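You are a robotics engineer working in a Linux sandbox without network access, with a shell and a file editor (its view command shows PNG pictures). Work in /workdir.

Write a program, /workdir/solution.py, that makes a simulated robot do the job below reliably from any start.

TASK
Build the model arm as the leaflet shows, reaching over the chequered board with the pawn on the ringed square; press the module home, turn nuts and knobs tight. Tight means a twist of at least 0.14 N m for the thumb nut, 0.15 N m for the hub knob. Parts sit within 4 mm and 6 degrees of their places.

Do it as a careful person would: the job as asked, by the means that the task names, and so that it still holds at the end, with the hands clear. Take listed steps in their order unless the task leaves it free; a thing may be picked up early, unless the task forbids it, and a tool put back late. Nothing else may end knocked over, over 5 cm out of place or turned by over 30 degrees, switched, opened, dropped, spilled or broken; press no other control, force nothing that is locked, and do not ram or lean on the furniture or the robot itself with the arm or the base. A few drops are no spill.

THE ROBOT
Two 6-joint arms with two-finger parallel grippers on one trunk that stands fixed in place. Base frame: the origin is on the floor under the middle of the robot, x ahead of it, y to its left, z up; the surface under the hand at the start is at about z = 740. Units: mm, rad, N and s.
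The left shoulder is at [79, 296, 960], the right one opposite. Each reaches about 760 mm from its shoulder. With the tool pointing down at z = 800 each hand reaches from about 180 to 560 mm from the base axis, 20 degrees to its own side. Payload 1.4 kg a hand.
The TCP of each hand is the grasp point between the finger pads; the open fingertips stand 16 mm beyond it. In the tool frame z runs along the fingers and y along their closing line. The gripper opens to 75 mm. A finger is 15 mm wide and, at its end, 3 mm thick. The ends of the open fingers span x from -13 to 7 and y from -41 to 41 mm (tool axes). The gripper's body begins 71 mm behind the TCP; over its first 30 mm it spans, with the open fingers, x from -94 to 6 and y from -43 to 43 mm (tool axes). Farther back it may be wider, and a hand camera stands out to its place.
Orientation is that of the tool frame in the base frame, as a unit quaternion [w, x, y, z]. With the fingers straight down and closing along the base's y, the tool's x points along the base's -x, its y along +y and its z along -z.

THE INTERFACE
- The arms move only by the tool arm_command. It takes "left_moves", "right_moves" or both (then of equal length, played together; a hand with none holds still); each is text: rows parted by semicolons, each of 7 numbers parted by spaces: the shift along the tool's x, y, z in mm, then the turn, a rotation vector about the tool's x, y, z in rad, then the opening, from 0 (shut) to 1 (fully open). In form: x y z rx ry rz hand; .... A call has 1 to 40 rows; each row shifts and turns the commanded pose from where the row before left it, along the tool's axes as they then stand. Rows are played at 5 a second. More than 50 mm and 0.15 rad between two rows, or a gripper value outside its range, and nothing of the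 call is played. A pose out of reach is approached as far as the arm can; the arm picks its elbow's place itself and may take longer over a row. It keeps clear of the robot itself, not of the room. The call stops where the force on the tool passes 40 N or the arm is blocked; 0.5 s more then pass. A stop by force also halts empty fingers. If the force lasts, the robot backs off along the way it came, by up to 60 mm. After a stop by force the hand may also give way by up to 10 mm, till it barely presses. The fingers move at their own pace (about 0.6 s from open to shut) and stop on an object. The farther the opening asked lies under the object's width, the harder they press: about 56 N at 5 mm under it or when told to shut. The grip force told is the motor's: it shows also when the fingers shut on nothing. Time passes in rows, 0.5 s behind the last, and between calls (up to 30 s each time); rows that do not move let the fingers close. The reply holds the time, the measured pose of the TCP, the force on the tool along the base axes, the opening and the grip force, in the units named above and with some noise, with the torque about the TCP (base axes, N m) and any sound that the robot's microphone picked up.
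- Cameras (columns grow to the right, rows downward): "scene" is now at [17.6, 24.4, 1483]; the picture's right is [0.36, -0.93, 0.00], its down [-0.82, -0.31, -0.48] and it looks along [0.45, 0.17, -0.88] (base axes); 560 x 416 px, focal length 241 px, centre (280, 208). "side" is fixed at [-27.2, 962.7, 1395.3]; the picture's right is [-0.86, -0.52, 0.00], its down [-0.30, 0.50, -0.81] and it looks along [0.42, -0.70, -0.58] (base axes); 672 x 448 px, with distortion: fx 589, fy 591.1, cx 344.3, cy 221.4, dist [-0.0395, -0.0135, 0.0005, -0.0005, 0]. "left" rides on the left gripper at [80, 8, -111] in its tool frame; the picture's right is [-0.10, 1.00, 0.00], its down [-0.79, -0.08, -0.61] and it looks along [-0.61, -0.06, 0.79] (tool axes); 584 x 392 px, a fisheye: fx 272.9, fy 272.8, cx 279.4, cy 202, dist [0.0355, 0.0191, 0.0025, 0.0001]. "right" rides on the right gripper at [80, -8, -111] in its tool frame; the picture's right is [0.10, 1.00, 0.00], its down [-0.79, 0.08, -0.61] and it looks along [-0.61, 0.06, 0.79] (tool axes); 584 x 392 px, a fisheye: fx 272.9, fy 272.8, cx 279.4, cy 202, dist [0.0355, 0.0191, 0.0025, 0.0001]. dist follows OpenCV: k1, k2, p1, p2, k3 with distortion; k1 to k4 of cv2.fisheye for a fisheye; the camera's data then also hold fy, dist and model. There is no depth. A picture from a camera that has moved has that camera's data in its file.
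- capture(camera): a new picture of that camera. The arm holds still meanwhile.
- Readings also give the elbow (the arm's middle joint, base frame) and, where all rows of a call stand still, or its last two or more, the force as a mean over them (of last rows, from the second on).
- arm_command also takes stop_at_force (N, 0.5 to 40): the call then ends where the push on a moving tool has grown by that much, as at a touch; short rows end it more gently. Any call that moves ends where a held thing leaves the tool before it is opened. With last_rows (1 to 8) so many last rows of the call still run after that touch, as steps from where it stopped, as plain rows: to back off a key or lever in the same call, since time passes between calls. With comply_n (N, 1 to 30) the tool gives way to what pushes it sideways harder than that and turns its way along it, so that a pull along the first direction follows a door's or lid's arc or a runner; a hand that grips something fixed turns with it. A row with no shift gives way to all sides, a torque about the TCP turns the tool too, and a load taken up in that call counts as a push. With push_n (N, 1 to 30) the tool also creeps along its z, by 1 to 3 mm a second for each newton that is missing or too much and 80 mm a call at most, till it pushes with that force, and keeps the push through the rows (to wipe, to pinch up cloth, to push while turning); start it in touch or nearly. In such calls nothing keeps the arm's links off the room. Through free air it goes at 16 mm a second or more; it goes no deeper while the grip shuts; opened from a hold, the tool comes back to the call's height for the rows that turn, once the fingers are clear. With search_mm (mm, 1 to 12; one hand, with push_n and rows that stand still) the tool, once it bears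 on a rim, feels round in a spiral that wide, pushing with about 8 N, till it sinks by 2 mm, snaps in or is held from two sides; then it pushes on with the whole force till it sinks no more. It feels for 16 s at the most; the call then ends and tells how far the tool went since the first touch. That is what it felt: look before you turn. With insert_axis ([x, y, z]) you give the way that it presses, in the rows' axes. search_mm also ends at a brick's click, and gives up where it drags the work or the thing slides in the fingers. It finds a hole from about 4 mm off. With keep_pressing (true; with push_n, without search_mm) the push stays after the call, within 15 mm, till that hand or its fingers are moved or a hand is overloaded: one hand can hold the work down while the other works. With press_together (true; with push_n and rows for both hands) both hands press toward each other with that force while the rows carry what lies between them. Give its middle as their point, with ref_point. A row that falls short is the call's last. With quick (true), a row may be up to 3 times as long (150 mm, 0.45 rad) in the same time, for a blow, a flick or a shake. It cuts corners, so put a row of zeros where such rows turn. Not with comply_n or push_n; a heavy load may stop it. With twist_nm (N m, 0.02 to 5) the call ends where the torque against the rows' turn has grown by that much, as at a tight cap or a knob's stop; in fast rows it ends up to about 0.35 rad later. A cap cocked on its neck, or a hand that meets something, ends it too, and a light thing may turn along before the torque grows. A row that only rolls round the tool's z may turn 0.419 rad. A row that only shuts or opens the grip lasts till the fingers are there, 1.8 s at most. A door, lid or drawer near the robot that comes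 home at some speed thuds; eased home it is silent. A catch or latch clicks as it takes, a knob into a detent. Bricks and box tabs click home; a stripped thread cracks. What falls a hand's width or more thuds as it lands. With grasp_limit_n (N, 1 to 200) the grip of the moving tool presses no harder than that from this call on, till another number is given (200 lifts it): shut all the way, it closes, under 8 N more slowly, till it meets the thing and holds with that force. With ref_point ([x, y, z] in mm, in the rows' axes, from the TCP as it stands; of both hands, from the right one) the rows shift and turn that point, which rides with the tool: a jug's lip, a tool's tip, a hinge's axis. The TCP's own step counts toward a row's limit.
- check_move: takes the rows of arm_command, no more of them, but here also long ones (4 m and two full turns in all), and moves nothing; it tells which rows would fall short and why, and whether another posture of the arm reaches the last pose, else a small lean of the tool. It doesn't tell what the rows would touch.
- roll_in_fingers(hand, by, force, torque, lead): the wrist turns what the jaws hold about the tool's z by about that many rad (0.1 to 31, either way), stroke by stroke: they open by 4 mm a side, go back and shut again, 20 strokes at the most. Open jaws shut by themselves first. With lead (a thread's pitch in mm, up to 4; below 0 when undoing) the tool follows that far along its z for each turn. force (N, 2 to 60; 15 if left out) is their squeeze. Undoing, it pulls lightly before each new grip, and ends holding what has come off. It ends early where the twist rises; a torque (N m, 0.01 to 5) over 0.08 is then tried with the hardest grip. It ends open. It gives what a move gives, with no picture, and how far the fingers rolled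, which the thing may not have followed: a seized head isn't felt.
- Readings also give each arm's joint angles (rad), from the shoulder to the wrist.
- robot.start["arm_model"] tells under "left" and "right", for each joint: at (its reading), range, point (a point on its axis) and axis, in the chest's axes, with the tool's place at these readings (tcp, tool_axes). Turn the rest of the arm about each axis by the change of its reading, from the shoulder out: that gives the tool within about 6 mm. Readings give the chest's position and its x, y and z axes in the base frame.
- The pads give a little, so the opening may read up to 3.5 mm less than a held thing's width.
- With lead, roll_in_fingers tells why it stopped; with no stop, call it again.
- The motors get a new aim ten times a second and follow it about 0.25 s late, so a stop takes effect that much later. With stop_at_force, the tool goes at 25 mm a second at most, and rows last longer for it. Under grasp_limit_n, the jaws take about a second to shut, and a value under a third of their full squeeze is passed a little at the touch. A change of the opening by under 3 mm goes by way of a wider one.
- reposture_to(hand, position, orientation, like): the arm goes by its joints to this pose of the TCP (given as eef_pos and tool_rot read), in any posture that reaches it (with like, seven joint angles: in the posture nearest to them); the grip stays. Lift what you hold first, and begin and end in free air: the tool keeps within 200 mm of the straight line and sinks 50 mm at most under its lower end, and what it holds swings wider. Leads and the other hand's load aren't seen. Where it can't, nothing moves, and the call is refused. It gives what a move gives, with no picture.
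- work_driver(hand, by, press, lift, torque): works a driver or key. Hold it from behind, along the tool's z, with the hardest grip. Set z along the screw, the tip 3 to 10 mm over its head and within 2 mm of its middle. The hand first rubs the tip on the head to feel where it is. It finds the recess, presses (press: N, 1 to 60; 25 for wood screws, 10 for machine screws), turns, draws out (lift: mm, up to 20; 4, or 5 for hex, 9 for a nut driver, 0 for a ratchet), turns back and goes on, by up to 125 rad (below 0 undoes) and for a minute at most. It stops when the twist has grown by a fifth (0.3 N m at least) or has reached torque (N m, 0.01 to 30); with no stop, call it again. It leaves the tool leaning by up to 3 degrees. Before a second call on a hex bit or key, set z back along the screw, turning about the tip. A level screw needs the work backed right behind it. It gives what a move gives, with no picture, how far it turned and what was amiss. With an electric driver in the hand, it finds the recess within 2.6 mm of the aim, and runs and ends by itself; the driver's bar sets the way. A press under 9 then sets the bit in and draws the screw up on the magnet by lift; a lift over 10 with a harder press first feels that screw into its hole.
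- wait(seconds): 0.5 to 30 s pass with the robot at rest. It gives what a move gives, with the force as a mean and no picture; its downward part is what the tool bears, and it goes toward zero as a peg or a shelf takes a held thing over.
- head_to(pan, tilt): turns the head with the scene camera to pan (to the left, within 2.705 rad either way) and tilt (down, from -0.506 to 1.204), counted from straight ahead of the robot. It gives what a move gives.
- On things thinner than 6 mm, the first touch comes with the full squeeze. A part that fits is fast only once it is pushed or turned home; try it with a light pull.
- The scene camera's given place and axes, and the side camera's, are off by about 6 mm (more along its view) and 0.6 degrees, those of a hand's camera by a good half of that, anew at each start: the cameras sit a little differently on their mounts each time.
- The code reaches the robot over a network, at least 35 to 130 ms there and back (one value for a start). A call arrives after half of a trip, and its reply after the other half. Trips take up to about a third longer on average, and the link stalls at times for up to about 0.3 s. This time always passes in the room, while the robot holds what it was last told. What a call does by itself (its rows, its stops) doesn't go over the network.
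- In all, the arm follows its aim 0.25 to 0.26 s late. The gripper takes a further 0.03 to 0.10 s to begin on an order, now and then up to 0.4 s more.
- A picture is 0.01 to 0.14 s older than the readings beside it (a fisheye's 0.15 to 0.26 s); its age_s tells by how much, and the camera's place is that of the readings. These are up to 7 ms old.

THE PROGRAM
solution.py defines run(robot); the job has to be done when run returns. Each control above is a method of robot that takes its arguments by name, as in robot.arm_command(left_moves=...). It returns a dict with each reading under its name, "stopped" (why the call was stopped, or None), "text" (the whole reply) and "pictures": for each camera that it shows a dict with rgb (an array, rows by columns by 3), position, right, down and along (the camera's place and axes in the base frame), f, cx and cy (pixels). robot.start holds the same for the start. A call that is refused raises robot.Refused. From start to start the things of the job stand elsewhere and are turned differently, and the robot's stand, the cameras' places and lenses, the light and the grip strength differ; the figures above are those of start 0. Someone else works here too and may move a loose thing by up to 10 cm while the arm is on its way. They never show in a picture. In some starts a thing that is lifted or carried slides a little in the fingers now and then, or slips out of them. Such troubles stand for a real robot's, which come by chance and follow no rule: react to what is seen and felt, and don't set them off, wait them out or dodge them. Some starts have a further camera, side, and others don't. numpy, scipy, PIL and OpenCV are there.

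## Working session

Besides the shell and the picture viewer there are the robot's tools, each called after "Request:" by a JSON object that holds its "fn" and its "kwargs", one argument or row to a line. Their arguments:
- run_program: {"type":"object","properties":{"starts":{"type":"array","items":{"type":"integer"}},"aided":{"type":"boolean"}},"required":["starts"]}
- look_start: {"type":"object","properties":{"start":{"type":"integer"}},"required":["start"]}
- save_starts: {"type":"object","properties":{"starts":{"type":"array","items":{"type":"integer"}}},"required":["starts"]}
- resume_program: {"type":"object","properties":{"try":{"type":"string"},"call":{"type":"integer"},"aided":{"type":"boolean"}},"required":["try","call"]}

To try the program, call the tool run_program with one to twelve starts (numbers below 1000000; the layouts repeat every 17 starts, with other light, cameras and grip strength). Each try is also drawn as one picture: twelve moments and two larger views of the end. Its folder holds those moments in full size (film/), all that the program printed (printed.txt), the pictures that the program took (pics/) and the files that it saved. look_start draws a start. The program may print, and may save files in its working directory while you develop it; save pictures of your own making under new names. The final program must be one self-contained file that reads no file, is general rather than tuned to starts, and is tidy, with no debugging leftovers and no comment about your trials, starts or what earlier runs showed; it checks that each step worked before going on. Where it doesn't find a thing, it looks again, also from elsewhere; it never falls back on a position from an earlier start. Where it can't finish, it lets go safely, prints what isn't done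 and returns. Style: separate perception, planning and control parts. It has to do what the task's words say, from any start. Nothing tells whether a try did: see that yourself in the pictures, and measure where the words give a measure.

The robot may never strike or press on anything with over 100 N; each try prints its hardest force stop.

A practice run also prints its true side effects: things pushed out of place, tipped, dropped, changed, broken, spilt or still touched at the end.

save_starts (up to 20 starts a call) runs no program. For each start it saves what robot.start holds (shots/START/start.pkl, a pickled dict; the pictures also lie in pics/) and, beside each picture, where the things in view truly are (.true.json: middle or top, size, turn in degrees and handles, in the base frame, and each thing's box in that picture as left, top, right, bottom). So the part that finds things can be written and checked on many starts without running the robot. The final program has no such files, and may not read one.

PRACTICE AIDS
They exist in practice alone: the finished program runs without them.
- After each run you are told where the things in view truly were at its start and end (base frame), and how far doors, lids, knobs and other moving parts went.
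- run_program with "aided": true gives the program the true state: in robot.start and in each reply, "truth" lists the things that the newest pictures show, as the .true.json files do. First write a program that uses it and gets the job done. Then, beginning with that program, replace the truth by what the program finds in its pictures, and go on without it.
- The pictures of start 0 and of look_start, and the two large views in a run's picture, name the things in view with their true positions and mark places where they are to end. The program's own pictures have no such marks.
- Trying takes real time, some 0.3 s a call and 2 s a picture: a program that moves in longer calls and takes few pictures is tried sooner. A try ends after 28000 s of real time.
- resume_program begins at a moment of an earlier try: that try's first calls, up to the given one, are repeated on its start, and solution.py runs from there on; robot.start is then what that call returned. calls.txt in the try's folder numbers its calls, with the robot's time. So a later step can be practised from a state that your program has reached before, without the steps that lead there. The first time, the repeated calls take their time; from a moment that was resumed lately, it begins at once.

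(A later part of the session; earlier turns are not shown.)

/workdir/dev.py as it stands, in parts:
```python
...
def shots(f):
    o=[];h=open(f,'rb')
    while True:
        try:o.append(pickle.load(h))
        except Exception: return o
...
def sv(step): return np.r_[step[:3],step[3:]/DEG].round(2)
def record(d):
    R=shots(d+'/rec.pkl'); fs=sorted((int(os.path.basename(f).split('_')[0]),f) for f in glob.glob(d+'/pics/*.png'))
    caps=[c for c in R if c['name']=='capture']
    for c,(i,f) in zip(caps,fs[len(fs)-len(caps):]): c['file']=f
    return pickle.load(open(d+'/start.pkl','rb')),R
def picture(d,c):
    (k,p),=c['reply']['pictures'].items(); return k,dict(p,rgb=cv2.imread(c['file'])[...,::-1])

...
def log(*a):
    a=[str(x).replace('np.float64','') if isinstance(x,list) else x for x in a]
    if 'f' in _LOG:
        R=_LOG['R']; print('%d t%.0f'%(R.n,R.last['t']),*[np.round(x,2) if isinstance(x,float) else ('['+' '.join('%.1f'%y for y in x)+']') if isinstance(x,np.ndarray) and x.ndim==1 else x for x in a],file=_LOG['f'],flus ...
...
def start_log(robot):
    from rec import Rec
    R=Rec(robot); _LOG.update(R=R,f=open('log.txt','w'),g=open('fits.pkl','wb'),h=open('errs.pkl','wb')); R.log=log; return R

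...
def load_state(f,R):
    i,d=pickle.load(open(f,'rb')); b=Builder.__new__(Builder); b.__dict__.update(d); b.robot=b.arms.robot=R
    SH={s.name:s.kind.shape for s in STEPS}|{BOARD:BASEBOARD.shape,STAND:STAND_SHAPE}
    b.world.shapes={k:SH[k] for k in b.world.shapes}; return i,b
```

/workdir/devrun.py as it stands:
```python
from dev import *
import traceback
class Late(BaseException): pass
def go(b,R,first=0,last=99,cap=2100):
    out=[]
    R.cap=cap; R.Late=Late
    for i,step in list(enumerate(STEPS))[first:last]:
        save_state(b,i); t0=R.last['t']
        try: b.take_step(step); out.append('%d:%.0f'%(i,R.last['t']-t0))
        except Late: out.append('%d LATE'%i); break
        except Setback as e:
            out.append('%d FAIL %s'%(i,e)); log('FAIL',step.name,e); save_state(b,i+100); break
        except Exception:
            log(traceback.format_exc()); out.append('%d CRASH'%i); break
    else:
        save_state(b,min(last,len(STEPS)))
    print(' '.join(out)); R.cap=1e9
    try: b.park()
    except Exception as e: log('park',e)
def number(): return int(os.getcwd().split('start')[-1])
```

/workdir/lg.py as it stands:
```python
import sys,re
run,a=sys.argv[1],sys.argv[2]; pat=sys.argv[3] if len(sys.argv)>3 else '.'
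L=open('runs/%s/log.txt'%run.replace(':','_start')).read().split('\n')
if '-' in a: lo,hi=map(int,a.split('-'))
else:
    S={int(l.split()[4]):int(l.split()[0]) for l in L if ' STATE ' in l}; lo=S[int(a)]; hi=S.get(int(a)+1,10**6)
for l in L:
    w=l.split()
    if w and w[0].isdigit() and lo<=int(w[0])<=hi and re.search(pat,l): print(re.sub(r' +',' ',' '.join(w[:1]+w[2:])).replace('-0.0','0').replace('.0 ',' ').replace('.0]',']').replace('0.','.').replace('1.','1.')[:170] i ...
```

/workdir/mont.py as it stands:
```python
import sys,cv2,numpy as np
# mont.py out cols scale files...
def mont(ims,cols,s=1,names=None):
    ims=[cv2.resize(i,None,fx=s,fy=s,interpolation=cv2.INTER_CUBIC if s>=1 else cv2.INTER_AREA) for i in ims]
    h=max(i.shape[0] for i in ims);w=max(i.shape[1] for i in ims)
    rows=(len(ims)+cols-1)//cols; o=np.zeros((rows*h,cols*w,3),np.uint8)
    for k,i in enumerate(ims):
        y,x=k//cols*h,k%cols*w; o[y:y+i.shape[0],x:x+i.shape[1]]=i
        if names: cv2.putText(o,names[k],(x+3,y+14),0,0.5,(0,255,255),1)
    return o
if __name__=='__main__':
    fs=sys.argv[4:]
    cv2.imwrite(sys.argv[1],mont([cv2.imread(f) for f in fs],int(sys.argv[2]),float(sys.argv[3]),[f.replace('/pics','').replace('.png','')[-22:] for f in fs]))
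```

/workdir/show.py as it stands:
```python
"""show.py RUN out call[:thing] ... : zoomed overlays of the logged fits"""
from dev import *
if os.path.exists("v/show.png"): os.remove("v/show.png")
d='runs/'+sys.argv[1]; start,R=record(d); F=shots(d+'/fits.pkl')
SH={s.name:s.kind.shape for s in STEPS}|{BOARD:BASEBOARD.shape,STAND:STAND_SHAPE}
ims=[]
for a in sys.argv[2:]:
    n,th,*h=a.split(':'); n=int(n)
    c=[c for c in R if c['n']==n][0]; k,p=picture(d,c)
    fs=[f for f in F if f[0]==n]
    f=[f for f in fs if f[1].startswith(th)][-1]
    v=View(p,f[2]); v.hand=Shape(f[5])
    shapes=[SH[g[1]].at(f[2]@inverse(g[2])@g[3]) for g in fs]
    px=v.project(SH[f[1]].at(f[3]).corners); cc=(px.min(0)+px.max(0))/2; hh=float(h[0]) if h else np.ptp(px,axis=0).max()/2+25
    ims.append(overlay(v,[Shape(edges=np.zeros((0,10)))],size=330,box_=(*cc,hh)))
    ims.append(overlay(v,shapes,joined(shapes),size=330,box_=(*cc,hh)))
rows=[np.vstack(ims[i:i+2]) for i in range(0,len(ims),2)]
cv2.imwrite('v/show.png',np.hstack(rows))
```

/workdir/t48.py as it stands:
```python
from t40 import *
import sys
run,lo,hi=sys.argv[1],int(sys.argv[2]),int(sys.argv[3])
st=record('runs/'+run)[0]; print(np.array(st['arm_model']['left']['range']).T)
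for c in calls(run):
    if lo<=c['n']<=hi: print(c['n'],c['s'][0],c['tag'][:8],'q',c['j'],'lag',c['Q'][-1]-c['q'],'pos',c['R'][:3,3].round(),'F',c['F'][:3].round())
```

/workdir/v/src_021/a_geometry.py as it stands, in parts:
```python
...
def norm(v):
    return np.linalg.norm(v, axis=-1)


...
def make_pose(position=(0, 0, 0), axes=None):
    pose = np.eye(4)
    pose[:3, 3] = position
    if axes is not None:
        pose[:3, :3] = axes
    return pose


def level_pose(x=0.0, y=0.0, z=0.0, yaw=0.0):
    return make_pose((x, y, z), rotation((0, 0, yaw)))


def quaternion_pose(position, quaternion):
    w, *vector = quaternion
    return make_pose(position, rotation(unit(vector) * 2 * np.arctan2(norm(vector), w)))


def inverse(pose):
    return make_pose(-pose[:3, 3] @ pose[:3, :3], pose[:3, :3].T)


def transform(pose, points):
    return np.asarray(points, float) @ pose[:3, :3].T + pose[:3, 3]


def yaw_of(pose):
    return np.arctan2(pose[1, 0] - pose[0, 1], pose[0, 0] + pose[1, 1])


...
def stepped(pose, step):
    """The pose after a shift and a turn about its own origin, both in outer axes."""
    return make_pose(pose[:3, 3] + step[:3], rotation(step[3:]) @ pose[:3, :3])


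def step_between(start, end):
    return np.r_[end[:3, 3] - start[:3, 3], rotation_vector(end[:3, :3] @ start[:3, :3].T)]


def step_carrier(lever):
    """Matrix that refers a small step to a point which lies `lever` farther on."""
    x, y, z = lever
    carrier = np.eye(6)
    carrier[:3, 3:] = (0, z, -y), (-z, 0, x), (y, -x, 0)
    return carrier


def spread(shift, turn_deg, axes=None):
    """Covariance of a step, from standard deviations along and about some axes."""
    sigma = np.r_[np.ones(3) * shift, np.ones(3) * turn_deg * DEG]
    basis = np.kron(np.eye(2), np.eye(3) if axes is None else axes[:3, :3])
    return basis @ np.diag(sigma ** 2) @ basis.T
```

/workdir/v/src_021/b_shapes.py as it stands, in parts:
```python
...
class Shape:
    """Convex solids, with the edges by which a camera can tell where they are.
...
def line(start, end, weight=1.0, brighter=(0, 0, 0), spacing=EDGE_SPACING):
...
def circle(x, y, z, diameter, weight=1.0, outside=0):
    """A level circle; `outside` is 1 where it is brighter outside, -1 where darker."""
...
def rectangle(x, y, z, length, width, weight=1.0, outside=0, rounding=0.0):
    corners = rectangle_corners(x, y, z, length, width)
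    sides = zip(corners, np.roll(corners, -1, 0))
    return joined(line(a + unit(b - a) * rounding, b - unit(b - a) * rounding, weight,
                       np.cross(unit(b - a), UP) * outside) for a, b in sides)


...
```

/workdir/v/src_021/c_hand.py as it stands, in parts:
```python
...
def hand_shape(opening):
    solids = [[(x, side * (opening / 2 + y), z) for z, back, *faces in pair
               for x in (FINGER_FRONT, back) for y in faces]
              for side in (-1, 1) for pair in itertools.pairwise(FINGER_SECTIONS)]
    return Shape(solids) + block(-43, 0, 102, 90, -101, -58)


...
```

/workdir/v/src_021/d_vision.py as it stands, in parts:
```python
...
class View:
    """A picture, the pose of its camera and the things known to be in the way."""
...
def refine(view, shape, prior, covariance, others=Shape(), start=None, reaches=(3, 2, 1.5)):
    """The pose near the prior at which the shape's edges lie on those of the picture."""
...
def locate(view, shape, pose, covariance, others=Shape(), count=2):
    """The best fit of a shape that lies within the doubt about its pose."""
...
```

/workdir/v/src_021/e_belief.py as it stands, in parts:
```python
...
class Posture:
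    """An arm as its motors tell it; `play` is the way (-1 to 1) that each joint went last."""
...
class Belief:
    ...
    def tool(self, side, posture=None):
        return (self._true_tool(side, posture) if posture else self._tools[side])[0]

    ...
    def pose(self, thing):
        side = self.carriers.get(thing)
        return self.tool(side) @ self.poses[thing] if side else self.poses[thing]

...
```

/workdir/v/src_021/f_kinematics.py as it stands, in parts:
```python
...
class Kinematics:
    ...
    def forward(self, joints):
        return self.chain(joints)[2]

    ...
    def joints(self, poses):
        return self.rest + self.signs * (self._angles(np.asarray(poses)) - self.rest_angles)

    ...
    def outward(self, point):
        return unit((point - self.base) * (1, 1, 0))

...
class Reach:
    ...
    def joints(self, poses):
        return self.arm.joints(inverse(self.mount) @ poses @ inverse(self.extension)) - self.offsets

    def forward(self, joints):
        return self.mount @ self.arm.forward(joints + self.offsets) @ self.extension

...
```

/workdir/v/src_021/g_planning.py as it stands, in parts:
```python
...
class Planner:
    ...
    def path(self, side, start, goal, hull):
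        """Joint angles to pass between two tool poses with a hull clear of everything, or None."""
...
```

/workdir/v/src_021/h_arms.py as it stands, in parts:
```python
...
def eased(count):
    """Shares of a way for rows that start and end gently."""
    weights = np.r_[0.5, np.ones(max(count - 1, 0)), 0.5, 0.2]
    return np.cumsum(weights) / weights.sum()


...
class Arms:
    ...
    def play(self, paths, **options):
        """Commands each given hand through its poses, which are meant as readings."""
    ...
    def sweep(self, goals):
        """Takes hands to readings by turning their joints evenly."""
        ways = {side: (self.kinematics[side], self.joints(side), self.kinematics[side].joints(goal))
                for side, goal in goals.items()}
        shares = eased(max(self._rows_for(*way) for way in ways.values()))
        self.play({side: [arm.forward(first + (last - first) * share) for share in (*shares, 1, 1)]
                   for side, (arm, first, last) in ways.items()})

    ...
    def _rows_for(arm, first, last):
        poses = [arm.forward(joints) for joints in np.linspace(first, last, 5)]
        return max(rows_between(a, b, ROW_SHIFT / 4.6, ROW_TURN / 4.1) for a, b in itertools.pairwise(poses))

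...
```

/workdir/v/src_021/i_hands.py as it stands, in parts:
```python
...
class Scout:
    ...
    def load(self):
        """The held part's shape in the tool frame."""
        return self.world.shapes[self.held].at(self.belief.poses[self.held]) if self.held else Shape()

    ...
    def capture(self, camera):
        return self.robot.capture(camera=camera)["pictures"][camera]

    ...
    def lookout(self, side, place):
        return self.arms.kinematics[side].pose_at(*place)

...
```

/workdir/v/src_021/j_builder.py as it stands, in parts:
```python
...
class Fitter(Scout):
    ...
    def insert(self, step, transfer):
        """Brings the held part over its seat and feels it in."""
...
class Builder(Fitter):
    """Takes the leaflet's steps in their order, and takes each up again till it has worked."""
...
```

```bash
cd /workdir; python show.py 021_start5 320:base:200; cp v/show.png v/a.png; python show.py 021_start28 765:base:200 788:model:90; cp v/show.png v/b.png; python show.py 021_start12 258:base:200; python -c "
import cv2,numpy as np; cv2.imwrite('v/show.png',np.hstack([cv2.imread('v/%s.png'%k) for k in ('a','b','show')]))"; python t48.py 021_start5 318 320; python t48.py 021_start28 759 790;  python t48.py 021_start12 256 258
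```

```text
[[-2.58 -1.54  0.    0.03 -1.54  0.03 -2.06]
 [ 3.02  2.06  0.    3.05  1.54  3.11  2.06]]
318 l  q [-0.51  0.66  1.86  0.28  1.53 -0.11] lag [-0.   -0.01 -0.   -0.   -0.   -0.  ] pos [421. 500. 762.] F [ 1.  0. -2.]
319 l  q [0.33 1.13 0.52 1.18 1.68 0.26] lag [ 0.01 -0.03  0.03 -0.04  0.    0.  ] pos [576. 132. 872.] F [-5.  2. -1.]
[[-2.58 -1.54  0.    0.03 -1.54  0.03 -2.06]
 [ 3.02  2.06  0.    3.05  1.54  3.11  2.06]]
759 l  q [-0.62  0.41  1.55  1.34  1.55  0.01] lag [-0.    0.01 -0.   -0.01 -0.   -0.  ] pos [302. 466. 935.] F [1. 1. 0.]
760 r  q [ 0.16  0.92  0.97  1.16  0.82 -1.24] lag [ 0.    0.01 -0.01 -0.    0.    0.  ] pos [ 528. -139.  875.] F [-10.  -0.  -1.]
762 r  q [ 0.16  0.92  0.96  1.16  0.82 -1.24] lag [ 0.    0.    0.01 -0.   -0.    0.  ] pos [ 531. -139.  879.] F [-3. -0. -1.]
763 r == q [ 0.16  0.94  0.84  1.27  0.82 -1.24] lag [ 0.   -0.01  0.    0.    0.   -0.  ] pos [ 533. -139.  901.] F [-2.  0. -0.]
764 r  q [ 0.16  0.97  0.86  1.18  0.81 -1.24] lag [-0.    0.    0.    0.   -0.01 -0.01] pos [ 546. -137.  883.] F [-1.  1.  1.]
766 r  q [ 0.16  0.97  0.86  1.18  0.81 -1.24] lag [ 0.   -0.    0.01 -0.   -0.   -0.  ] pos [ 546. -136.  883.] F [ 0.  1. -1.]
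767 r  q [ 0.16  0.99  0.73  1.29  0.81 -1.24] lag [ 0.   -0.01  0.    0.01 -0.   -0.01] pos [ 546. -136.  904.] F [-0.  0. -0.]
768 r  q [-0.58  0.45  1.49  1.43  1.58  0.08] lag [-0.   -0.01  0.01 -0.01  0.   -0.  ] pos [ 301. -455.  942.] F [ 0. -1.  0.]
771 l  q [0.35 0.69 0.93 1.39 1.53 0.01] lag [ 0.   -0.01  0.02 -0.02  0.   -0.  ] pos [456. 147. 969.] F [1. 0. 0.]
773 l  q [-0.62  0.39  1.57  1.33  1.54  0.02] lag [ 0.01  0.01 -0.01 -0.    0.   -0.  ] pos [301. 465. 936.] F [ 0.  0. -0.]
774 r  q [0.76 0.76 0.88 0.96 1.55 0.02] lag [ 0.01  0.   -0.    0.    0.   -0.  ] pos [447.  71. 964.] F [-0. -1.  1.]
776 r  q [ 0.15  0.97  0.87  1.18  0.8  -1.25] lag [ 0.  0.  0. -0.  0.  0.] pos [ 544. -137.  880.] F [-1.  0.  0.]
778 r  q [ 0.15  0.97  0.87  1.18  0.8  -1.25] lag [ 0. -0.  0. -0.  0.  0.] pos [ 544. -137.  879.] F [-2.  0. -0.]
779 r == q [ 0.15  0.99  0.75  1.29  0.8  -1.25] lag [ 0.   -0.01  0.    0.    0.    0.  ] pos [ 545. -137.  900.] F [7. 0. 0.]
780 r  q [ 0.15  0.91  1.03  1.07  0.81 -1.2 ] lag [ 0.   -0.01 -0.   -0.    0.01  0.  ] pos [ 534. -142.  868.] F [-2.  0. -1.]
782 r descend q [ 0.15  0.92  1.07  1.    0.82 -1.21] lag [ 0.   -0.    0.01 -0.01 -0.   -0.  ] pos [ 539. -142.  852.] F [1. 0. 1.]
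783 r descend q [ 0.15  0.92  1.09  0.97  0.82 -1.21] lag [ 0.    0.01 -0.    0.   -0.01 -0.01] pos [ 538. -143.  844.] F [3. 0. 1.]
784 r descend q [ 0.15  0.94  1.09  0.97  0.81 -1.21] lag [ 0.    0.   -0.    0.01 -0.   -0.01] pos [ 536. -142.  836.] F [-8. -1. -1.]
785 r shut q [ 0.15  0.95  1.08  0.98  0.81 -1.21] lag [ 0.   -0.    0.01 -0.01 -0.   -0.01] pos [ 537. -142.  837.] F [-2.  1.  1.]
786 r  q [ 0.15  0.93  0.87  1.23  0.81 -1.22] lag [ 0.   -0.01 -0.01  0.01 -0.   -0.  ] pos [ 536. -143.  901.] F [-2.  0. -2.]
787 r  q [0.84 0.77 0.76 1.13 2.11 0.71] lag [ 0.01 -0.01  0.01 -0.01  0.    0.01] pos [ 455.   51. 1000.] F [ 0.  0. -1.]
789 r TEXT q [0.88 0.99 0.35 1.37 2.12 0.77] lag [0.01  nan  nan  nan 0.01 0.02] pos [448.  70. 992.] F [2. 1. 0.]
790 r  q [0.88 1.01 0.35 1.38 2.12 0.77] lag [ 0.   -0.   -0.03  0.02  0.    0.  ] pos [449.  70. 983.] F [4. 4. 0.]
[[-2.58 -1.54  0.    0.03 -1.54  0.03 -2.06]
 [ 3.02  2.06  0.    3.05  1.54  3.11  2.06]]
256 l  q [ 0.24  0.97  1.04  0.82  1.44 -0.5 ] lag [ 0.    0.01 -0.01 -0.   -0.01 -0.  ] pos [568. 172. 818.] F [-1.  0.  0.]
257 l  q [0.32 1.19 0.6  1.26 2.   1.07] lag [ 0.01  0.    0.01 -0.02  0.    0.01] pos [563. 168. 823.] F [-4.  2.  0.]
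```

View /workdir/v/show.png

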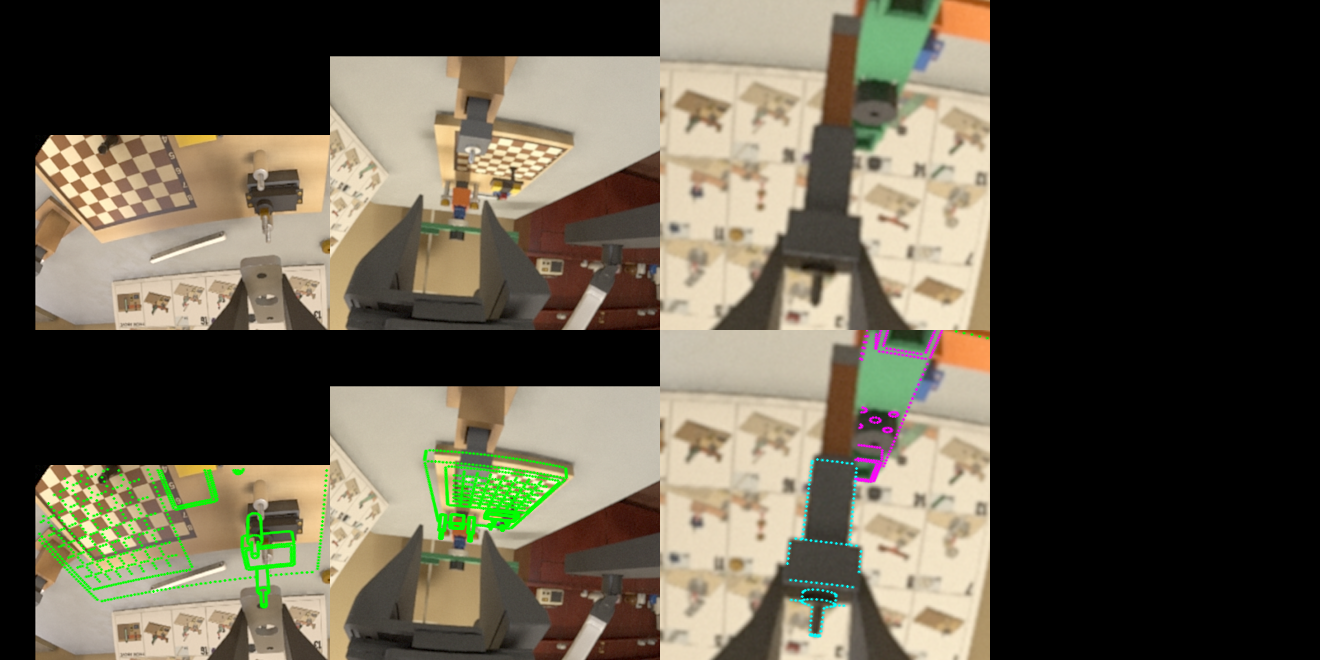

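```bash
cd /workdir; cat > t58.py <<'E'
from t40 import *
def true_cam(run,n,big=True):
    d='runs/'+run; st,R=record(d); F=[f for f in shots(d+'/fits.pkl') if f[0]==n and f[1]==BOARD][0]
    c=[c for c in R if c['n']==n][0]; k,p=picture(d,c); v=View(p,F[2]); v.hand=Shape(F[5])
    L=step_carrier(F[3][:3,3]-v.eye); best=None; rg=np.random.default_rng(0)
    for i in range(40):
        P=stepped(F[3],L@(rg.normal(size=6)*np.r_[9,9,9,np.full(3,2*DEG)])*(i>0))
        f=locate(v,BASEBOARD.shape,P,L@spread(6,1.5)@L.T,count=4)
        if not best or f.support>best.support: best=f
        if best.support>.65: break
    best=refine(v,BASEBOARD.shape,best.pose,spread(30,10))
    tb=[t for t in c['reply']['truth'] if 'cheq' in t['name']][0]; TB=level_pose(*tb['centre'][:2],740,yaw_of(F[3]))
    cam=TB@inverse(best.pose)@v.pose
    print(run,n,'sup %.2f'%best.support,'true-believed',sv(step_between(v.pose,F[3]@inverse(best.pose)@v.pose)),'true-read',sv(step_between(View(p).pose,cam)),p.get('age_s'))
if __name__=='__main__':
  for a in sys.argv[1:]:
    r,s,*ns=a.split(':')
    for n in ns: true_cam('%s_start%s'%(r,s),int(n))
E
python t58.py 021:5:303:320:336:343 021:28:761:765:775:777:781:788 021:12:255:258:473 2>&1 | tail -14; python lg.py 021:5 290-312 'see base'
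```

```text
Traceback (most recent call last):
  File "/workdir/t58.py", line 18, in <module>
    for n in ns: true_cam('%s_start%s'%(r,s),int(n))
                 ~~~~~~~~^^^^^^^^^^^^^^^^^^^^^^^^^^^
  File "/workdir/t58.py", line 3, in true_cam
    d='runs/'+run; st,R=record(d); F=[f for f in shots(d+'/fits.pkl') if f[0]==n and f[1]==BOARD][0]
                                     ~~~~~~~~~~~~~~~~~~~~~~~~~~~~~~~~~~~~~~~~~~~~~~~~~~~~~~~~~~~~^^^
IndexError: list index out of range
290 see baseboard .82/.82 n783 s1 [-.2 .2 .1 -.1 .1 0]
292 see baseboard .77/.77 n935 s6 [0 -1.1 -.5 .2 -.1 -.1]
299 see baseboard .88/.88 n672 s8 [-1.9 -.5 -.8 0 .1 -.1]
310 see baseboard .90/.90 n605 s2 [-.6 .2 -.4 -0 .1 0]
312 see baseboard .00/.00 n0 s0 [0 0 0 0 0 0]
```

```bash
cd /workdir; python t58.py 021:5:299:310:320:336:343 021:28:761:765:775:777:781:788 021:12:258:473 2>&1 | tail -14; python t48.py 021_start5 298 298 | tail -1;  python t48.py 021_start5 309 309 | tail -1; python t48.py 021_start5 342 346 | tail -4; python t48.py 021_start12 472 472 | tail -1
```

```text
021_start5 299 sup 0.78 true-believed [-0.1  -0.06 -0.02  0.01 -0.02  0.02] true-read [-10.06  -5.07  -1.87  -1.09  -3.76   0.86] 0.237
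021_start5 310 sup 0.75 true-believed [-0.12 -0.03 -0.04  0.01 -0.04  0.01] true-read [-10.8   -5.72  -2.67  -0.95  -3.66   0.96] 0.208
021_start5 320 sup 0.80 true-believed [ 7.85 -3.85 14.28 -1.42 -4.23 -0.09] true-read [-4.07 -6.34  8.63 -2.26 -7.35  1.21] 0.229
021_start5 336 sup 0.89 true-believed [ 0.25  0.1  -0.09 -0.02  0.01 -0.05] true-read [-9.11 -5.36 -1.13 -2.08 -2.63  1.1 ] 0.208
021_start5 343 sup 0.83 true-believed [ 8.14 -2.05 17.85 -1.72 -4.28  0.02] true-read [-2.87 -9.03 13.93 -2.53 -8.01  0.9 ] 0.235
021_start28 761 sup 0.64 true-believed [ 1.1   0.71 -0.35 -0.03  0.27  0.08] true-read [ -9.8  -10.25  -4.03   1.28  -5.8    2.04] 0.164
021_start28 765 sup 0.59 true-believed [ 9.56  1.66  8.48  0.09 -1.34  0.33] true-read [ 1.19 -6.44  5.36  1.4  -7.72  2.76] 0.174
021_start28 775 sup 0.54 true-believed [-0.22  1.    0.72 -0.19  0.03 -0.1 ] true-read [-14.05   0.55  -0.65   2.37  -4.86   2.79] 0.176
021_start28 777 sup 0.59 true-believed [-1.75 -0.3   2.98 -0.31 -0.56 -0.05] true-read [ 0.23 -7.47  4.63  1.51 -7.82  2.52] 0.169
021_start28 781 sup 0.60 true-believed [-0.77  0.25  2.01 -0.29 -0.21 -0.04] true-read [-1.11 -6.69  4.99  1.3  -7.55  2.4 ] 0.169
021_start28 788 sup 0.47 true-believed [-2.46 -0.64 -2.53  0.08 -0.54  0.05] true-read [-24.89   7.7   -2.84   1.59  -3.65   2.68] 0.178
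021_start12 258 sup 0.41 true-believed [ 5.   -3.28  6.31 -0.54 -1.71 -0.06] true-read [10.44 -1.86  4.06 -4.64 -5.74  4.29] 0.204
021_start12 473 sup 0.49 true-believed [-12.6   -1.14  -7.73  -0.05   2.68   0.05] true-read [-18.74  -4.85 -14.89  -3.6   -1.02   4.43] 0.218
298 l  q [0.32 0.99 0.96 0.71 1.72 0.24] lag [-0.   -0.    0.02 -0.02 -0.   -0.  ] pos [601. 139. 836.] F [-3.  2. -0.]
309 l  q [0.32 0.98 0.92 0.75 1.71 0.23] lag [ 0.   -0.02  0.01 -0.01 -0.01  0.  ] pos [602. 138. 853.] F [ 1.  1. -0.]
342 l  q [0.33 1.14 0.5  1.19 1.68 0.27] lag [-0.   -0.04  0.05 -0.04  0.    0.  ] pos [576. 130. 873.] F [ 7. -4.  2.]
344 l  q [0.33 1.11 0.55 1.15 1.68 0.27] lag [ 0.   -0.01  0.   -0.    0.    0.  ] pos [577. 130. 874.] F [-8.  3. -2.]
345 l  q [0.33 1.14 0.45 1.21 1.68 0.27] lag [-0.   -0.04  0.06 -0.04  0.   -0.  ] pos [579. 127. 885.] F [ 9. -4.  0.]
346 l  q [-0.58  0.43  1.53  1.39  1.57  0.01] lag [-0.01 -0.   -0.   -0.   -0.01 -0.  ] pos [300. 457. 936.] F [1. 0. 0.]
472 l  q [ 0.07  1.11  0.89  0.93  1.57 -0.24] lag [-0.    0.03 -0.05  0.02 -0.01 -0.01] pos [573. 275. 785.] F [-10.   1.  -1.]
```

```bash
cd /workdir; cat > t59.py <<'E'
from t40 import *
import re
A=[]
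for n in (5,28,12,9,14):
    run='021_start%d'%n; st,R=record('runs/'+run); last=st; S={}
    for l in open('runs/%s/log.txt'%run):
        m=re.match(r'(\d+) t\d+\s+see baseboard ([\d.]+)/([\d.]+) n(\d+) s(\d+)',l)
        if m: S[int(m[1])]=m[2],m[3],m[4],m[5]
    rd=lambda r,s:quaternion_pose(r[s+'_eef_pos'],r[s+'_tool_rot'])
    M={s:inverse(rd(st,s))@View(st['pictures'][s]).pose for s in SIDES}
    for c in R:
        if c['name']=='arm_command': last=c['reply']; lc=c
        elif c['name']=='capture' and c['kw']['camera']!='scene':
            s=c['kw']['camera']; p=c['reply']['pictures'][s]; d=np.array(p['position'])-(rd(last,s)@M[s])[:3,3]; A.append(norm(d)); x=S.get(c['n'])
            if norm(d)>2.2 or x and int(x[2])>150 and (float(x[0])<.55 or int(x[3])>25): print(n,c['n'],d,np.array(last[s+'_joint angles'])[MOVING_JOINTS],x,list(c['reply'])[:3] if 0 else '')
print(np.percentile(A,[50,90,99]))
E
python t59.py
```

```text
5 167 [-1.39  2.28  0.41] [ 0.44  1.42  0.58  0.35  1.65 -1.48] ('0.85', '0.85', '137', '4') 
5 320 [ 0.66 -1.42  2.33] [0.33 1.13 0.52 1.18 1.68 0.26] ('0.17', '0.18', '774', '0') 
5 343 [ 0.23 -0.03  0.01] [0.33 1.14 0.5  1.19 1.68 0.27] ('0.15', '0.17', '774', '5') 
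5 367 [-0.23 -0.04  0.23] [0.33 1.1  0.54 1.15 1.68 0.26] ('0.20', '0.23', '762', '1') 
5 393 [ 0.13 -0.13  0.17] [0.33 1.13 0.51 1.17 1.68 0.27] ('0.16', '0.16', '781', '9') 
5 419 [ 0.46 -0.24 -0.05] [0.37 1.18 0.48 1.18 1.7  0.3 ] ('0.17', '0.17', '824', '5') 
5 443 [-0.73 -0.33 -1.81] [0.33 1.14 0.49 1.2  1.69 0.27] ('0.15', '0.18', '792', '1') 
28 449 [1.95 1.43 0.27] [0.12 0.92 1.03 1.25 1.68 1.89] ('0.80', '0.80', '407', '5') 
28 549 [-0.82  2.1  -0.21] [ 0.78  1.24  0.63  1.09  1.15 -1.09] ('0.73', '0.74', '29', '0') 
28 761 [1.08 0.69 0.28] [ 0.16  0.92  0.97  1.16  0.82 -1.24] ('0.39', '0.71', '969', '27') 
28 765 [ 0.29  0.98 -0.26] [ 0.16  0.97  0.86  1.18  0.81 -1.24] ('0.16', '0.34', '1010', '5') 
28 777 [0.29 0.78 0.  ] [ 0.15  0.97  0.87  1.18  0.8  -1.25] ('0.68', '0.32', '1083', '65') 
28 805 [ 0.4   0.9  -0.88] [ 0.16  1.05  0.71  1.3   0.81 -1.29] ('0.53', '0.49', '1059', '42') 
12 144 [-1.53  1.72  0.02] [ 0.23  1.01  0.81  1.28  1.21 -1.41] ('0.81', '0.81', '1028', '4') 
12 202 [ 0.25  0.31 -3.09] [0.32 1.28 0.32 1.47 1.99 1.07] ('0.22', '0.22', '266', '8') 
12 232 [ 1.46 -0.02  0.1 ] [0.32 1.17 0.6  1.26 2.   1.07] ('0.29', '0.45', '276', '6') 
12 258 [ 1.37 -0.35  0.85] [0.32 1.19 0.6  1.26 2.   1.07] ('0.26', '0.36', '305', '6') 
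12 271 [ 1.11  0.26 -0.39] [0.32 1.21 0.46 1.39 2.   1.07] ('0.24', '0.28', '262', '9') 
12 302 [ 0.86  0.12 -0.03] [0.32 1.16 0.62 1.24 2.   1.07] ('0.51', '0.54', '268', '38') 
12 339 [ 0.91  0.09 -0.42] [0.32 1.16 0.53 1.35 2.   1.08] ('0.63', '0.63', '271', '48') 
12 356 [0.9  0.78 0.4 ] [0.32 1.05 0.7  1.17 1.96 0.9 ] ('0.22', '0.31', '216', '1') 
12 473 [-0.62  0.21 -0.65] [ 0.07  1.11  0.89  0.93  1.57 -0.24] ('0.20', '0.26', '355', '6') 
12 533 [-1.03  1.49 -0.02] [ 0.25  1.12  0.48  1.51  1.19 -1.38] ('0.23', '0.62', '636', '1') 
12 535 [-0.15 -0.02  0.13] [ 0.14  0.89  0.75  1.29  1.6  -0.07] ('0.85', '0.86', '492', '72') 
12 649 [-0.76  2.36  0.13] [ 0.36  0.97  0.79  1.42  1.8  -1.79] ('0.80', '0.80', '384', '0') 
12 663 [-0.85  2.1   0.28] [ 0.32  0.85  1.02  1.3   1.8  -1.84] ('0.72', '0.72', '405', '2') 
12 723 [-0.01  2.37  0.07] [ 1.07  0.69  1.58  0.94  2.02 -1.63] ('0.89', '0.89', '584', '10') 
12 742 [ 1.18  0.69 -0.23] [0.31 1.11 0.47 1.49 1.22 1.85] ('0.15', '0.72', '631', '6') 
12 745 [ 0.12  0.92 -0.13] [-0.09  0.61  1.86  0.53  1.02 -1.23] ('0.51', '0.73', '530', '31') 
12 786 [-0.87  2.19 -0.12] [ 0.72  0.66  1.76  0.67  1.06 -1.42] ('0.93', '0.93', '223', '2') 
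9 132 [0.36 2.12 0.68] [-0.14  0.11  2.58  0.35  1.58  1.88] ('0.00', '0.00', '0', '0') 
9 521 [0.65 1.35 1.03] [0.37 0.94 0.85 1.27 1.85 1.68] ('0.38', '0.44', '274', '14') 
9 724 [0.24 1.11 0.26] [-0.55  0.79  1.51  1.01  1.08 -1.98] ('0.46', '0.46', '481', '3') 
9 935 [0.85 2.35 0.22] [0.24 0.82 1.18 0.99 1.38 1.93] ('0.80', '0.80', '457', '4') 
14 173 [1.77 1.38 0.3 ] [-0.29  0.55  1.92  0.63  1.58  1.77] ('0.67', '0.68', '74', '1') 
14 567 [-0.42  2.69 -0.04] [ 0.07  0.85  1.1   1.11  1.74 -1.9 ] ('0.75', '0.74', '351', '3') 
14 603 [-0.72  2.3   0.29] [ 0.07  0.81  1.15  1.07  1.75 -1.93] ('0.77', '0.77', '334', '2') 
14 737 [-0.34  2.23  0.49] [ 0.07  1.02  0.64  1.38  1.73 -1.91] ('0.70', '0.70', '339', '3') 
14 1005 [-0.05  1.94 -0.35] [ 0.5   0.99  0.7   1.26  2.   -1.93] ('0.79', '0.79', '576', '28') 
[0.78 1.8  2.45]
```

```bash
cd /workdir; cat > t60.py <<'E'
from t40 import *
def collect(run):
    d='runs/'+run; st,R=record(d); Fs={f[0]:f for f in shots(d+'/fits.pkl') if f[1]==BOARD}
    fs=sorted(glob.glob(d+'/state_*.pkl'),key=lambda f:int(f.split('_')[-1][:-4])); _,b=load_state(fs[4],None); K=b.arms.kinematics
    rd=lambda r,s:make_pose(r[s+'_eef_pos'],K[s].forward(np.array(r[s+'_joint angles'])[MOVING_JOINTS])[:3,:3])
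    M={s:inverse(rd(st,s))@View(st['pictures'][s]).pose for s in SIDES}; out=[]; yaw=yaw_of(b.belief.pose(BOARD)); y0=None
    for c in R:
        if c['name']=='arm_command': last=c['reply']
        if c['n'] not in Fs: continue
        F=Fs[c['n']]; s,p=picture(d,c); v=View(p,F[2]); v.hand=Shape(F[5]); tb=[t for t in c['reply']['truth'] if 'cheq' in t['name']]
        best=refine(v,BASEBOARD.shape,F[3],spread(30,10))
        if best.samples<250 or not tb: continue
        L=step_carrier(F[3][:3,3]-v.eye); rg=np.random.default_rng(0)
        for i in range(30*(F[4]<.6)):
            P=stepped(F[3],L@(rg.normal(size=6)*np.r_[7,7,9,np.full(3,1.6*DEG)])); f=locate(v,BASEBOARD.shape,P,L@spread(6,1.5)@L.T,count=3)
            f=refine(v,BASEBOARD.shape,f.pose,spread(30,10))
            if f.support>best.support: best=f
            if best.support>.65: break
        if best.support<.45: continue
        TB=level_pose(*tb[0]['centre'][:2],740,yaw); T=TB@inverse(best.pose)@v.pose@inverse(b.belief.poses[CAMERAS[s]]); Rd=View(p).pose@inverse(M[s])
        out.append(dict(n=c['n'],s=s,T=T,R=Rd,q=K[s].joints(Rd),qt=K[s].joints(T),sup=best.support,cov=best.covariance,F=last[s+'_force'],out=K[s].outward(Rd[:3,3])))
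    return out,K
if __name__=='__main__':
    for n in sys.argv[1:]: pickle.dump(collect('021_start'+n),open('v/true%s.pkl'%n,'wb'))
E
(python t60.py 5 12 9 15 > /dev/null &  python t60.py 28 2 14 16; wait); cat > t61.py <<'E'
from dev import *
def plot(series,W=330,H=210):
    im=np.full((H,W,3),255,np.uint8); name,x,y,c,(lo,hi)=series
    for g in np.arange(0.25,2.1,.25): cv2.line(im,(int((g-.2)/1.9*W),0),(int((g-.2)/1.9*W),H),(200,200,200) if g%.5 else (120,120,120),1)
    for g in np.linspace(lo,hi,5): cv2.line(im,(0,int((hi-g)/(hi-lo)*H)),(W,int((hi-g)/(hi-lo)*H)),(200,200,200),1)
    for a,b,k in zip(x,y,c): cv2.circle(im,(int((a-.2)/1.9*W),int((hi-b)/(hi-lo)*H)),2,k,-1)
    cv2.putText(im,name,(200,15),0,.45,(0,0,0)); cv2.rectangle(im,(0,0),(W-1,H-1),(0,0,0)); return im
if __name__=='__main__':
  rows=[]
  for n in (5,12,28,9,2):
    D,K=pickle.load(open('v/true%d.pkl'%n,'rb')); D=[d for d in D if not np.isnan(d['q']).any()]; E=np.array([step_between(d['R'],d['T']) for d in D]); O=np.array([d['out'] for d in D]); q=np.array([d['q'] for d in D])
    c=[(255,0,0) if d['s']=='left' else (0,0,255) for d in D]
    rows.append(np.hstack([plot(('%d lean+-10'%n,q[:,2],(E[:,3:]*np.cross(O,UP)).sum(1)/DEG,c,(-10,10))),plot(('radial+-30',q[:,2],(E[:,:3]*O).sum(1),c,(-30,30))),plot(('z+-30',q[:,2],E[:,2],c,(-30,30)))]))
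  cv2.imwrite('v/a.png',np.vstack(rows))
E
python t61.py
```

```text
(no output)
```

View /workdir/v/a.png

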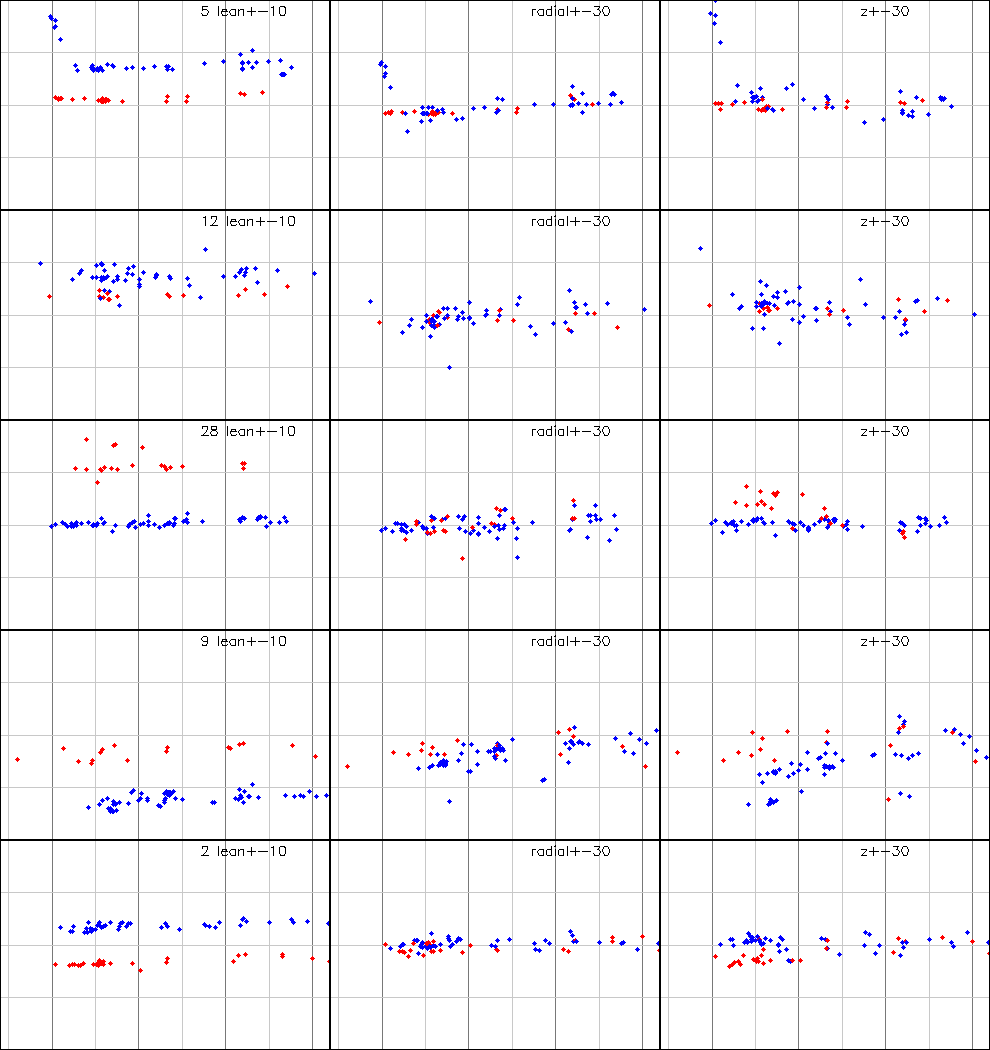

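```bash
cd /workdir; cat > t62.py <<'E'
from t40 import *
for run,name,side,lo,hi in (('021_start5','clamp bar','left',317,324),('021_start5','clamp bar','left',341,346),('021_start28','model gripper','right',785,795)):
    st,R=record('runs/'+run); G=None
    for c in R:
        if lo<=c['n']<=hi:
            r=c['reply']; t=[t for t in r.get('truth') or [] if t['name']==name]
            if side+'_eef_pos' in r: P=quaternion_pose(r[side+'_eef_pos'],r[side+'_tool_rot']); q=r[side+'_joint angles']; e=r[side+'_elbow']
            print(c['n'],c['name'][:3],q,e,t and (transform(inverse(P),t[0]['centre']),t[0]['tilt']))
E
python t62.py; python - <<'E'
from dev import *
for n,s,ns in ((5,'left',(299,320,343,367,393,419)),(28,'right',(761,765,775,777,781,788,805)),(12,'left',range(200,480))):
    D,K=pickle.load(open('v/true%d.pkl'%n,'rb'))
    for d in D:
        if d['n'] in ns and (n!=12 or abs(d['T'][2,3]-d['R'][2,3]-3)>6): print(n,d['n'],d['q'],d['qt']-d['q'],sv(step_between(d['R'],d['T'])))
E
```

```text
317 arm [-0.51, 0.696, 0.0, 1.862, 0.229, 1.534, -0.106] [225.2, 391.9, 1162.9] (array([-23.04,   7.04,  15.87]), 0)
318 arm [-0.51, 0.663, 0.0, 1.861, 0.276, 1.532, -0.106] [219.0, 389.0, 1168.1] (array([-22.29,   6.97,  16.28]), 1)
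319 arm [0.328, 1.131, 0.0, 0.517, 1.176, 1.684, 0.258] [305.0, 215.9, 1072.9] (array([-37.57,  -8.19,  -0.9 ]), 3)
320 cap [0.328, 1.131, 0.0, 0.517, 1.176, 1.684, 0.258] [305.0, 215.9, 1072.9] (array([-37.57,  -8.19,  -0.9 ]), 3)
321 arm [0.328, 1.108, 0.0, 0.555, 1.15, 1.684, 0.258] [302.0, 216.9, 1078.2] (array([-12.35,  -3.3 ,  17.87]), 1)
322 arm [0.33, 1.133, 0.0, 0.457, 1.206, 1.686, 0.258] [305.0, 216.0, 1072.0] (array([-16.23,  -3.63,  14.14]), 1)
323 arm [-0.583, 0.431, 0.0, 1.527, 1.393, 1.566, 0.007] [169.0, 372.0, 1200.0] (array([-24.08,   7.78,  24.08]), 32)
324 hea [-0.583, 0.431, 0.0, 1.527, 1.395, 1.566, 0.007] [169.0, 372.0, 1200.0] (array([-24.08,   7.78,  24.08]), 32)
341 arm [0.785, 0.668, 0.0, 1.82, 0.419, 1.267, -0.761] [190.0, 170.0, 1167.1] (array([-27.38,  -4.09,  25.63]), 1)
342 arm [0.332, 1.136, 0.0, 0.501, 1.185, 1.684, 0.267] [305.1, 216.1, 1070.9] (array([-40.3 , -11.36,  -1.29]), 3)
343 cap [0.332, 1.136, 0.0, 0.501, 1.185, 1.684, 0.267] [305.1, 216.1, 1070.9] (array([-36.72, -10.55,   2.78]), 3)
344 arm [0.33, 1.112, 0.0, 0.546, 1.154, 1.681, 0.265] [302.8, 216.9, 1077.0] (array([-13.49,  -5.04,  17.47]), 1)
345 arm [0.333, 1.138, 0.0, 0.452, 1.21, 1.681, 0.269] [305.2, 215.0, 1070.9] (array([-15.1 ,  -3.68,  15.21]), 1)
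346 arm [-0.583, 0.431, 0.0, 1.529, 1.391, 1.566, 0.007] [169.0, 372.1, 1200.1] (array([-25.27,   7.7 ,  24.74]), 32)
785 arm [0.15, 0.946, 0.0, 1.084, 0.977, 0.812, -1.211] [291.0, -264.9, 1115.2] (array([18.01, -2.02, 35.93]), 1)
786 arm [0.15, 0.925, 0.0, 0.866, 1.234, 0.812, -1.215] [287.9, -266.0, 1119.0] (array([19.14, -1.36, 36.76]), 2)
787 arm [0.841, 0.77, 0.0, 0.759, 1.126, 2.112, 0.712] [196.1, -148.2, 1150.1] (array([26.19, 15.81, 26.96]), 3)
788 cap [0.841, 0.77, 0.0, 0.759, 1.126, 2.112, 0.712] [196.1, -148.2, 1150.1] (array([26.19, 15.81, 26.96]), 3)
789 arm [0.876, 0.995, 0.0, 0.354, 1.374, 2.124, 0.766] [214.9, -115.0, 1103.9] (array([ 9.88, 22.7 , 15.52]), 4)
790 arm [0.876, 1.014, 0.0, 0.349, 1.375, 2.124, 0.766] [216.0, -112.0, 1098.9] (array([23.91, 17.73, 25.12]), 5)
791 arm [0.88, 0.752, 0.0, 0.801, 1.033, 2.133, 0.771] [188.1, -146.0, 1152.8] (array([53.9 ,  0.31, 40.11]), 4)
792 arm [0.164, 0.894, 0.0, 0.86, 1.246, 0.866, -1.237] [283.0, -263.1, 1124.9] (array([18.93, -2.93, 35.71]), 3)
793 arm [0.162, 0.902, 0.0, 0.89, 1.225, 0.867, -1.248] [284.0, -263.2, 1124.2] (array([18.48, -2.74, 36.21]), 4)
794 arm [0.162, 0.908, 0.0, 0.888, 1.225, 0.867, -1.25] [285.0, -263.1, 1122.9] (array([18.82, -2.83, 35.9 ]), 4)
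795 arm [0.159, 0.908, 0.0, 0.892, 1.223, 0.867, -1.253] [285.0, -263.9, 1123.1] (array([17.22, -1.94, 36.71]), 4)
5 299 [0.32 0.99 0.96 0.71 1.72 0.24] [ 0.01 -0.09  0.16 -0.13  0.01  0.03] [-5.47 -5.33  5.78 -1.25 -3.36  1.01]
5 320 [0.33 1.13 0.51 1.17 1.68 0.26] [ 0.01 -0.18  0.29 -0.23  0.01  0.03] [ 6.01 -7.79 23.39 -2.41 -6.95  1.27]
5 343 [0.33 1.13 0.52 1.17 1.68 0.27] [ 0.02 -0.18  0.25 -0.21  0.01  0.03] [  7.91 -11.44  30.11  -2.68  -7.61   0.99]
5 367 [0.33 1.1  0.55 1.14 1.68 0.26] [ 0.02 -0.17  0.27 -0.21  0.01  0.03] [ 2.18 -9.31 17.95 -2.07 -5.91  0.97]
5 393 [0.33 1.13 0.52 1.16 1.68 0.27] [ 0.02 -0.18  0.27 -0.22  0.01  0.03] [  5.94 -10.64  25.62  -2.48  -7.08   1.04]
5 419 [0.37 1.17 0.5  1.16 1.7  0.3 ] [ 0.02 -0.19  0.26 -0.22  0.01  0.03] [  8.24 -12.8   31.17  -3.03  -7.61   0.95]
28 761 [ 0.16  0.93  0.96  1.16  0.82 -1.24] [-0.   -0.13  0.25 -0.18 -0.01 -0.05] [-9.79 -1.3  -1.1   1.39 -5.53  2.03]
28 765 [ 0.16  0.97  0.85  1.18  0.81 -1.24] [ 0.   -0.14  0.24 -0.19 -0.01 -0.05] [-2.25  2.15  8.91  1.51 -7.46  2.33]
28 775 [0.76 0.77 0.88 0.96 1.55 0.02] [ 0.03 -0.1   0.17 -0.16  0.01 -0.03] [-7.51 11.54  9.39  2.64 -4.75  2.81]
28 777 [ 0.16  0.97  0.87  1.18  0.8  -1.24] [-0.   -0.15  0.25 -0.2  -0.01 -0.05] [-2.35  1.2   8.49  1.62 -7.55  2.18]
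28 781 [ 0.15  0.91  1.02  1.07  0.82 -1.2 ] [ 0.   -0.12  0.19 -0.17 -0.01 -0.05] [-1.46  2.36  8.83  1.42 -7.28  2.35]
28 788 [0.84 0.77 0.76 1.12 2.11 0.71] [ 0.05 -0.11  0.2  -0.16  0.03 -0.02] [-14.96  13.55   5.9    1.85  -3.76   2.6 ]
28 805 [ 0.16  1.06  0.7   1.3   0.81 -1.29] [ 0.   -0.17  0.29 -0.22 -0.01 -0.05] [-0.54  2.45 10.86  1.69 -8.03  2.37]
12 473 [ 0.07  1.11  0.89  0.93  1.56 -0.24] [-0.02 -0.09  0.21 -0.14 -0.05  0.06] [-15.05   1.13  -8.25  -3.35  -0.76   3.69]
```

```bash
cd /workdir; cat > solution.py <<'E'
import sys; sys.path.insert(0,'/workdir')
from devrun import *
def run(robot):
    R=start_log(robot); b=Builder(R); a=b.arms; K=a.kinematics['left']
    a.sweep({s:b.lookout(s,PARKED) for s in SIDES})
    def go_(q):
        q0=a.joints('left'); a.play({'left':[K.forward(q0+(np.array(q)-q0)*s) for s in eased(a._rows_for(K,q0,np.array(q)))]})
    def watch(n):
        R.capture(camera='left'); R.capture(camera='left')
        for _ in range(n): R.wait(seconds=0.5); R.capture(camera='left')
    go_([.33,.5,1.6,.9,1.68,.26]); R.wait(seconds=2)
    go_([.33,1.13,.5,1.18,1.68,.26]); watch(4)
    go_([.33,.8,1.1,.9,1.68,.26]); watch(4)
E
cat > t63.py <<'E'
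from t40 import *
d='runs/022_start5'; st,R=record(d); _,b=load_state(sorted(glob.glob('runs/021_start5/state_*.pkl'))[2],None); K=b.arms.kinematics['left']; s='left'
M=inverse(make_pose(st[s+'_eef_pos'],K.forward(np.array(st[s+'_joint angles'])[MOVING_JOINTS])[:3,:3]))@View(st['pictures'][s]).pose; B=b.belief.pose(BOARD); C=b.belief.poses[CAMERAS[s]]
for c in R:
    if c['name']!='capture':
        if c['name']!='wait': print(c['name'],c['reply']['t'],c['kw']['left_moves'].count(';')+1)
        continue
    _,p=picture(d,c); Rd=View(p).pose@inverse(M); q=K.joints(Rd); T0=b.belief.tool(s,Posture(Rd,q,0,0*UP)); q0=K.joints(T0); best=None
    for d3 in np.arange(-.2,.21,.02):
      for d2 in (0,-.03,.03,-.06,.06):
        v=View(p,K.forward(q0+(0,d2,d3,d2,0,0))@C) if best is None else v; v.pose=K.forward(q0+(0,d2,d3,d2,0,0))@C; v.hand=hand_shape(75).at(v.pose@inverse(C)); L=step_carrier(B[:3,3]-v.eye)
        f=locate(v,BASEBOARD.shape,B,L@spread(5,1.2)@L.T,count=1)
        if not best or f.support>best[0].support: best=f,v.pose
    v.pose=best[1]; v.hand=hand_shape(75).at(v.pose@inverse(C)); f=refine(v,BASEBOARD.shape,best[0].pose,spread(30,10)); T=B@inverse(f.pose)@v.pose@inverse(C)
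    print('  t',c['reply'].get('t'),p['age_s'],'%.2f'%f.support,q[1:4],(K.joints(T)-q)[1:4].round(3)*1000,(q0-q)[1:4].round(3)*1000,sv(step_between(T0,T)))
E
```

```text
(no output)
```

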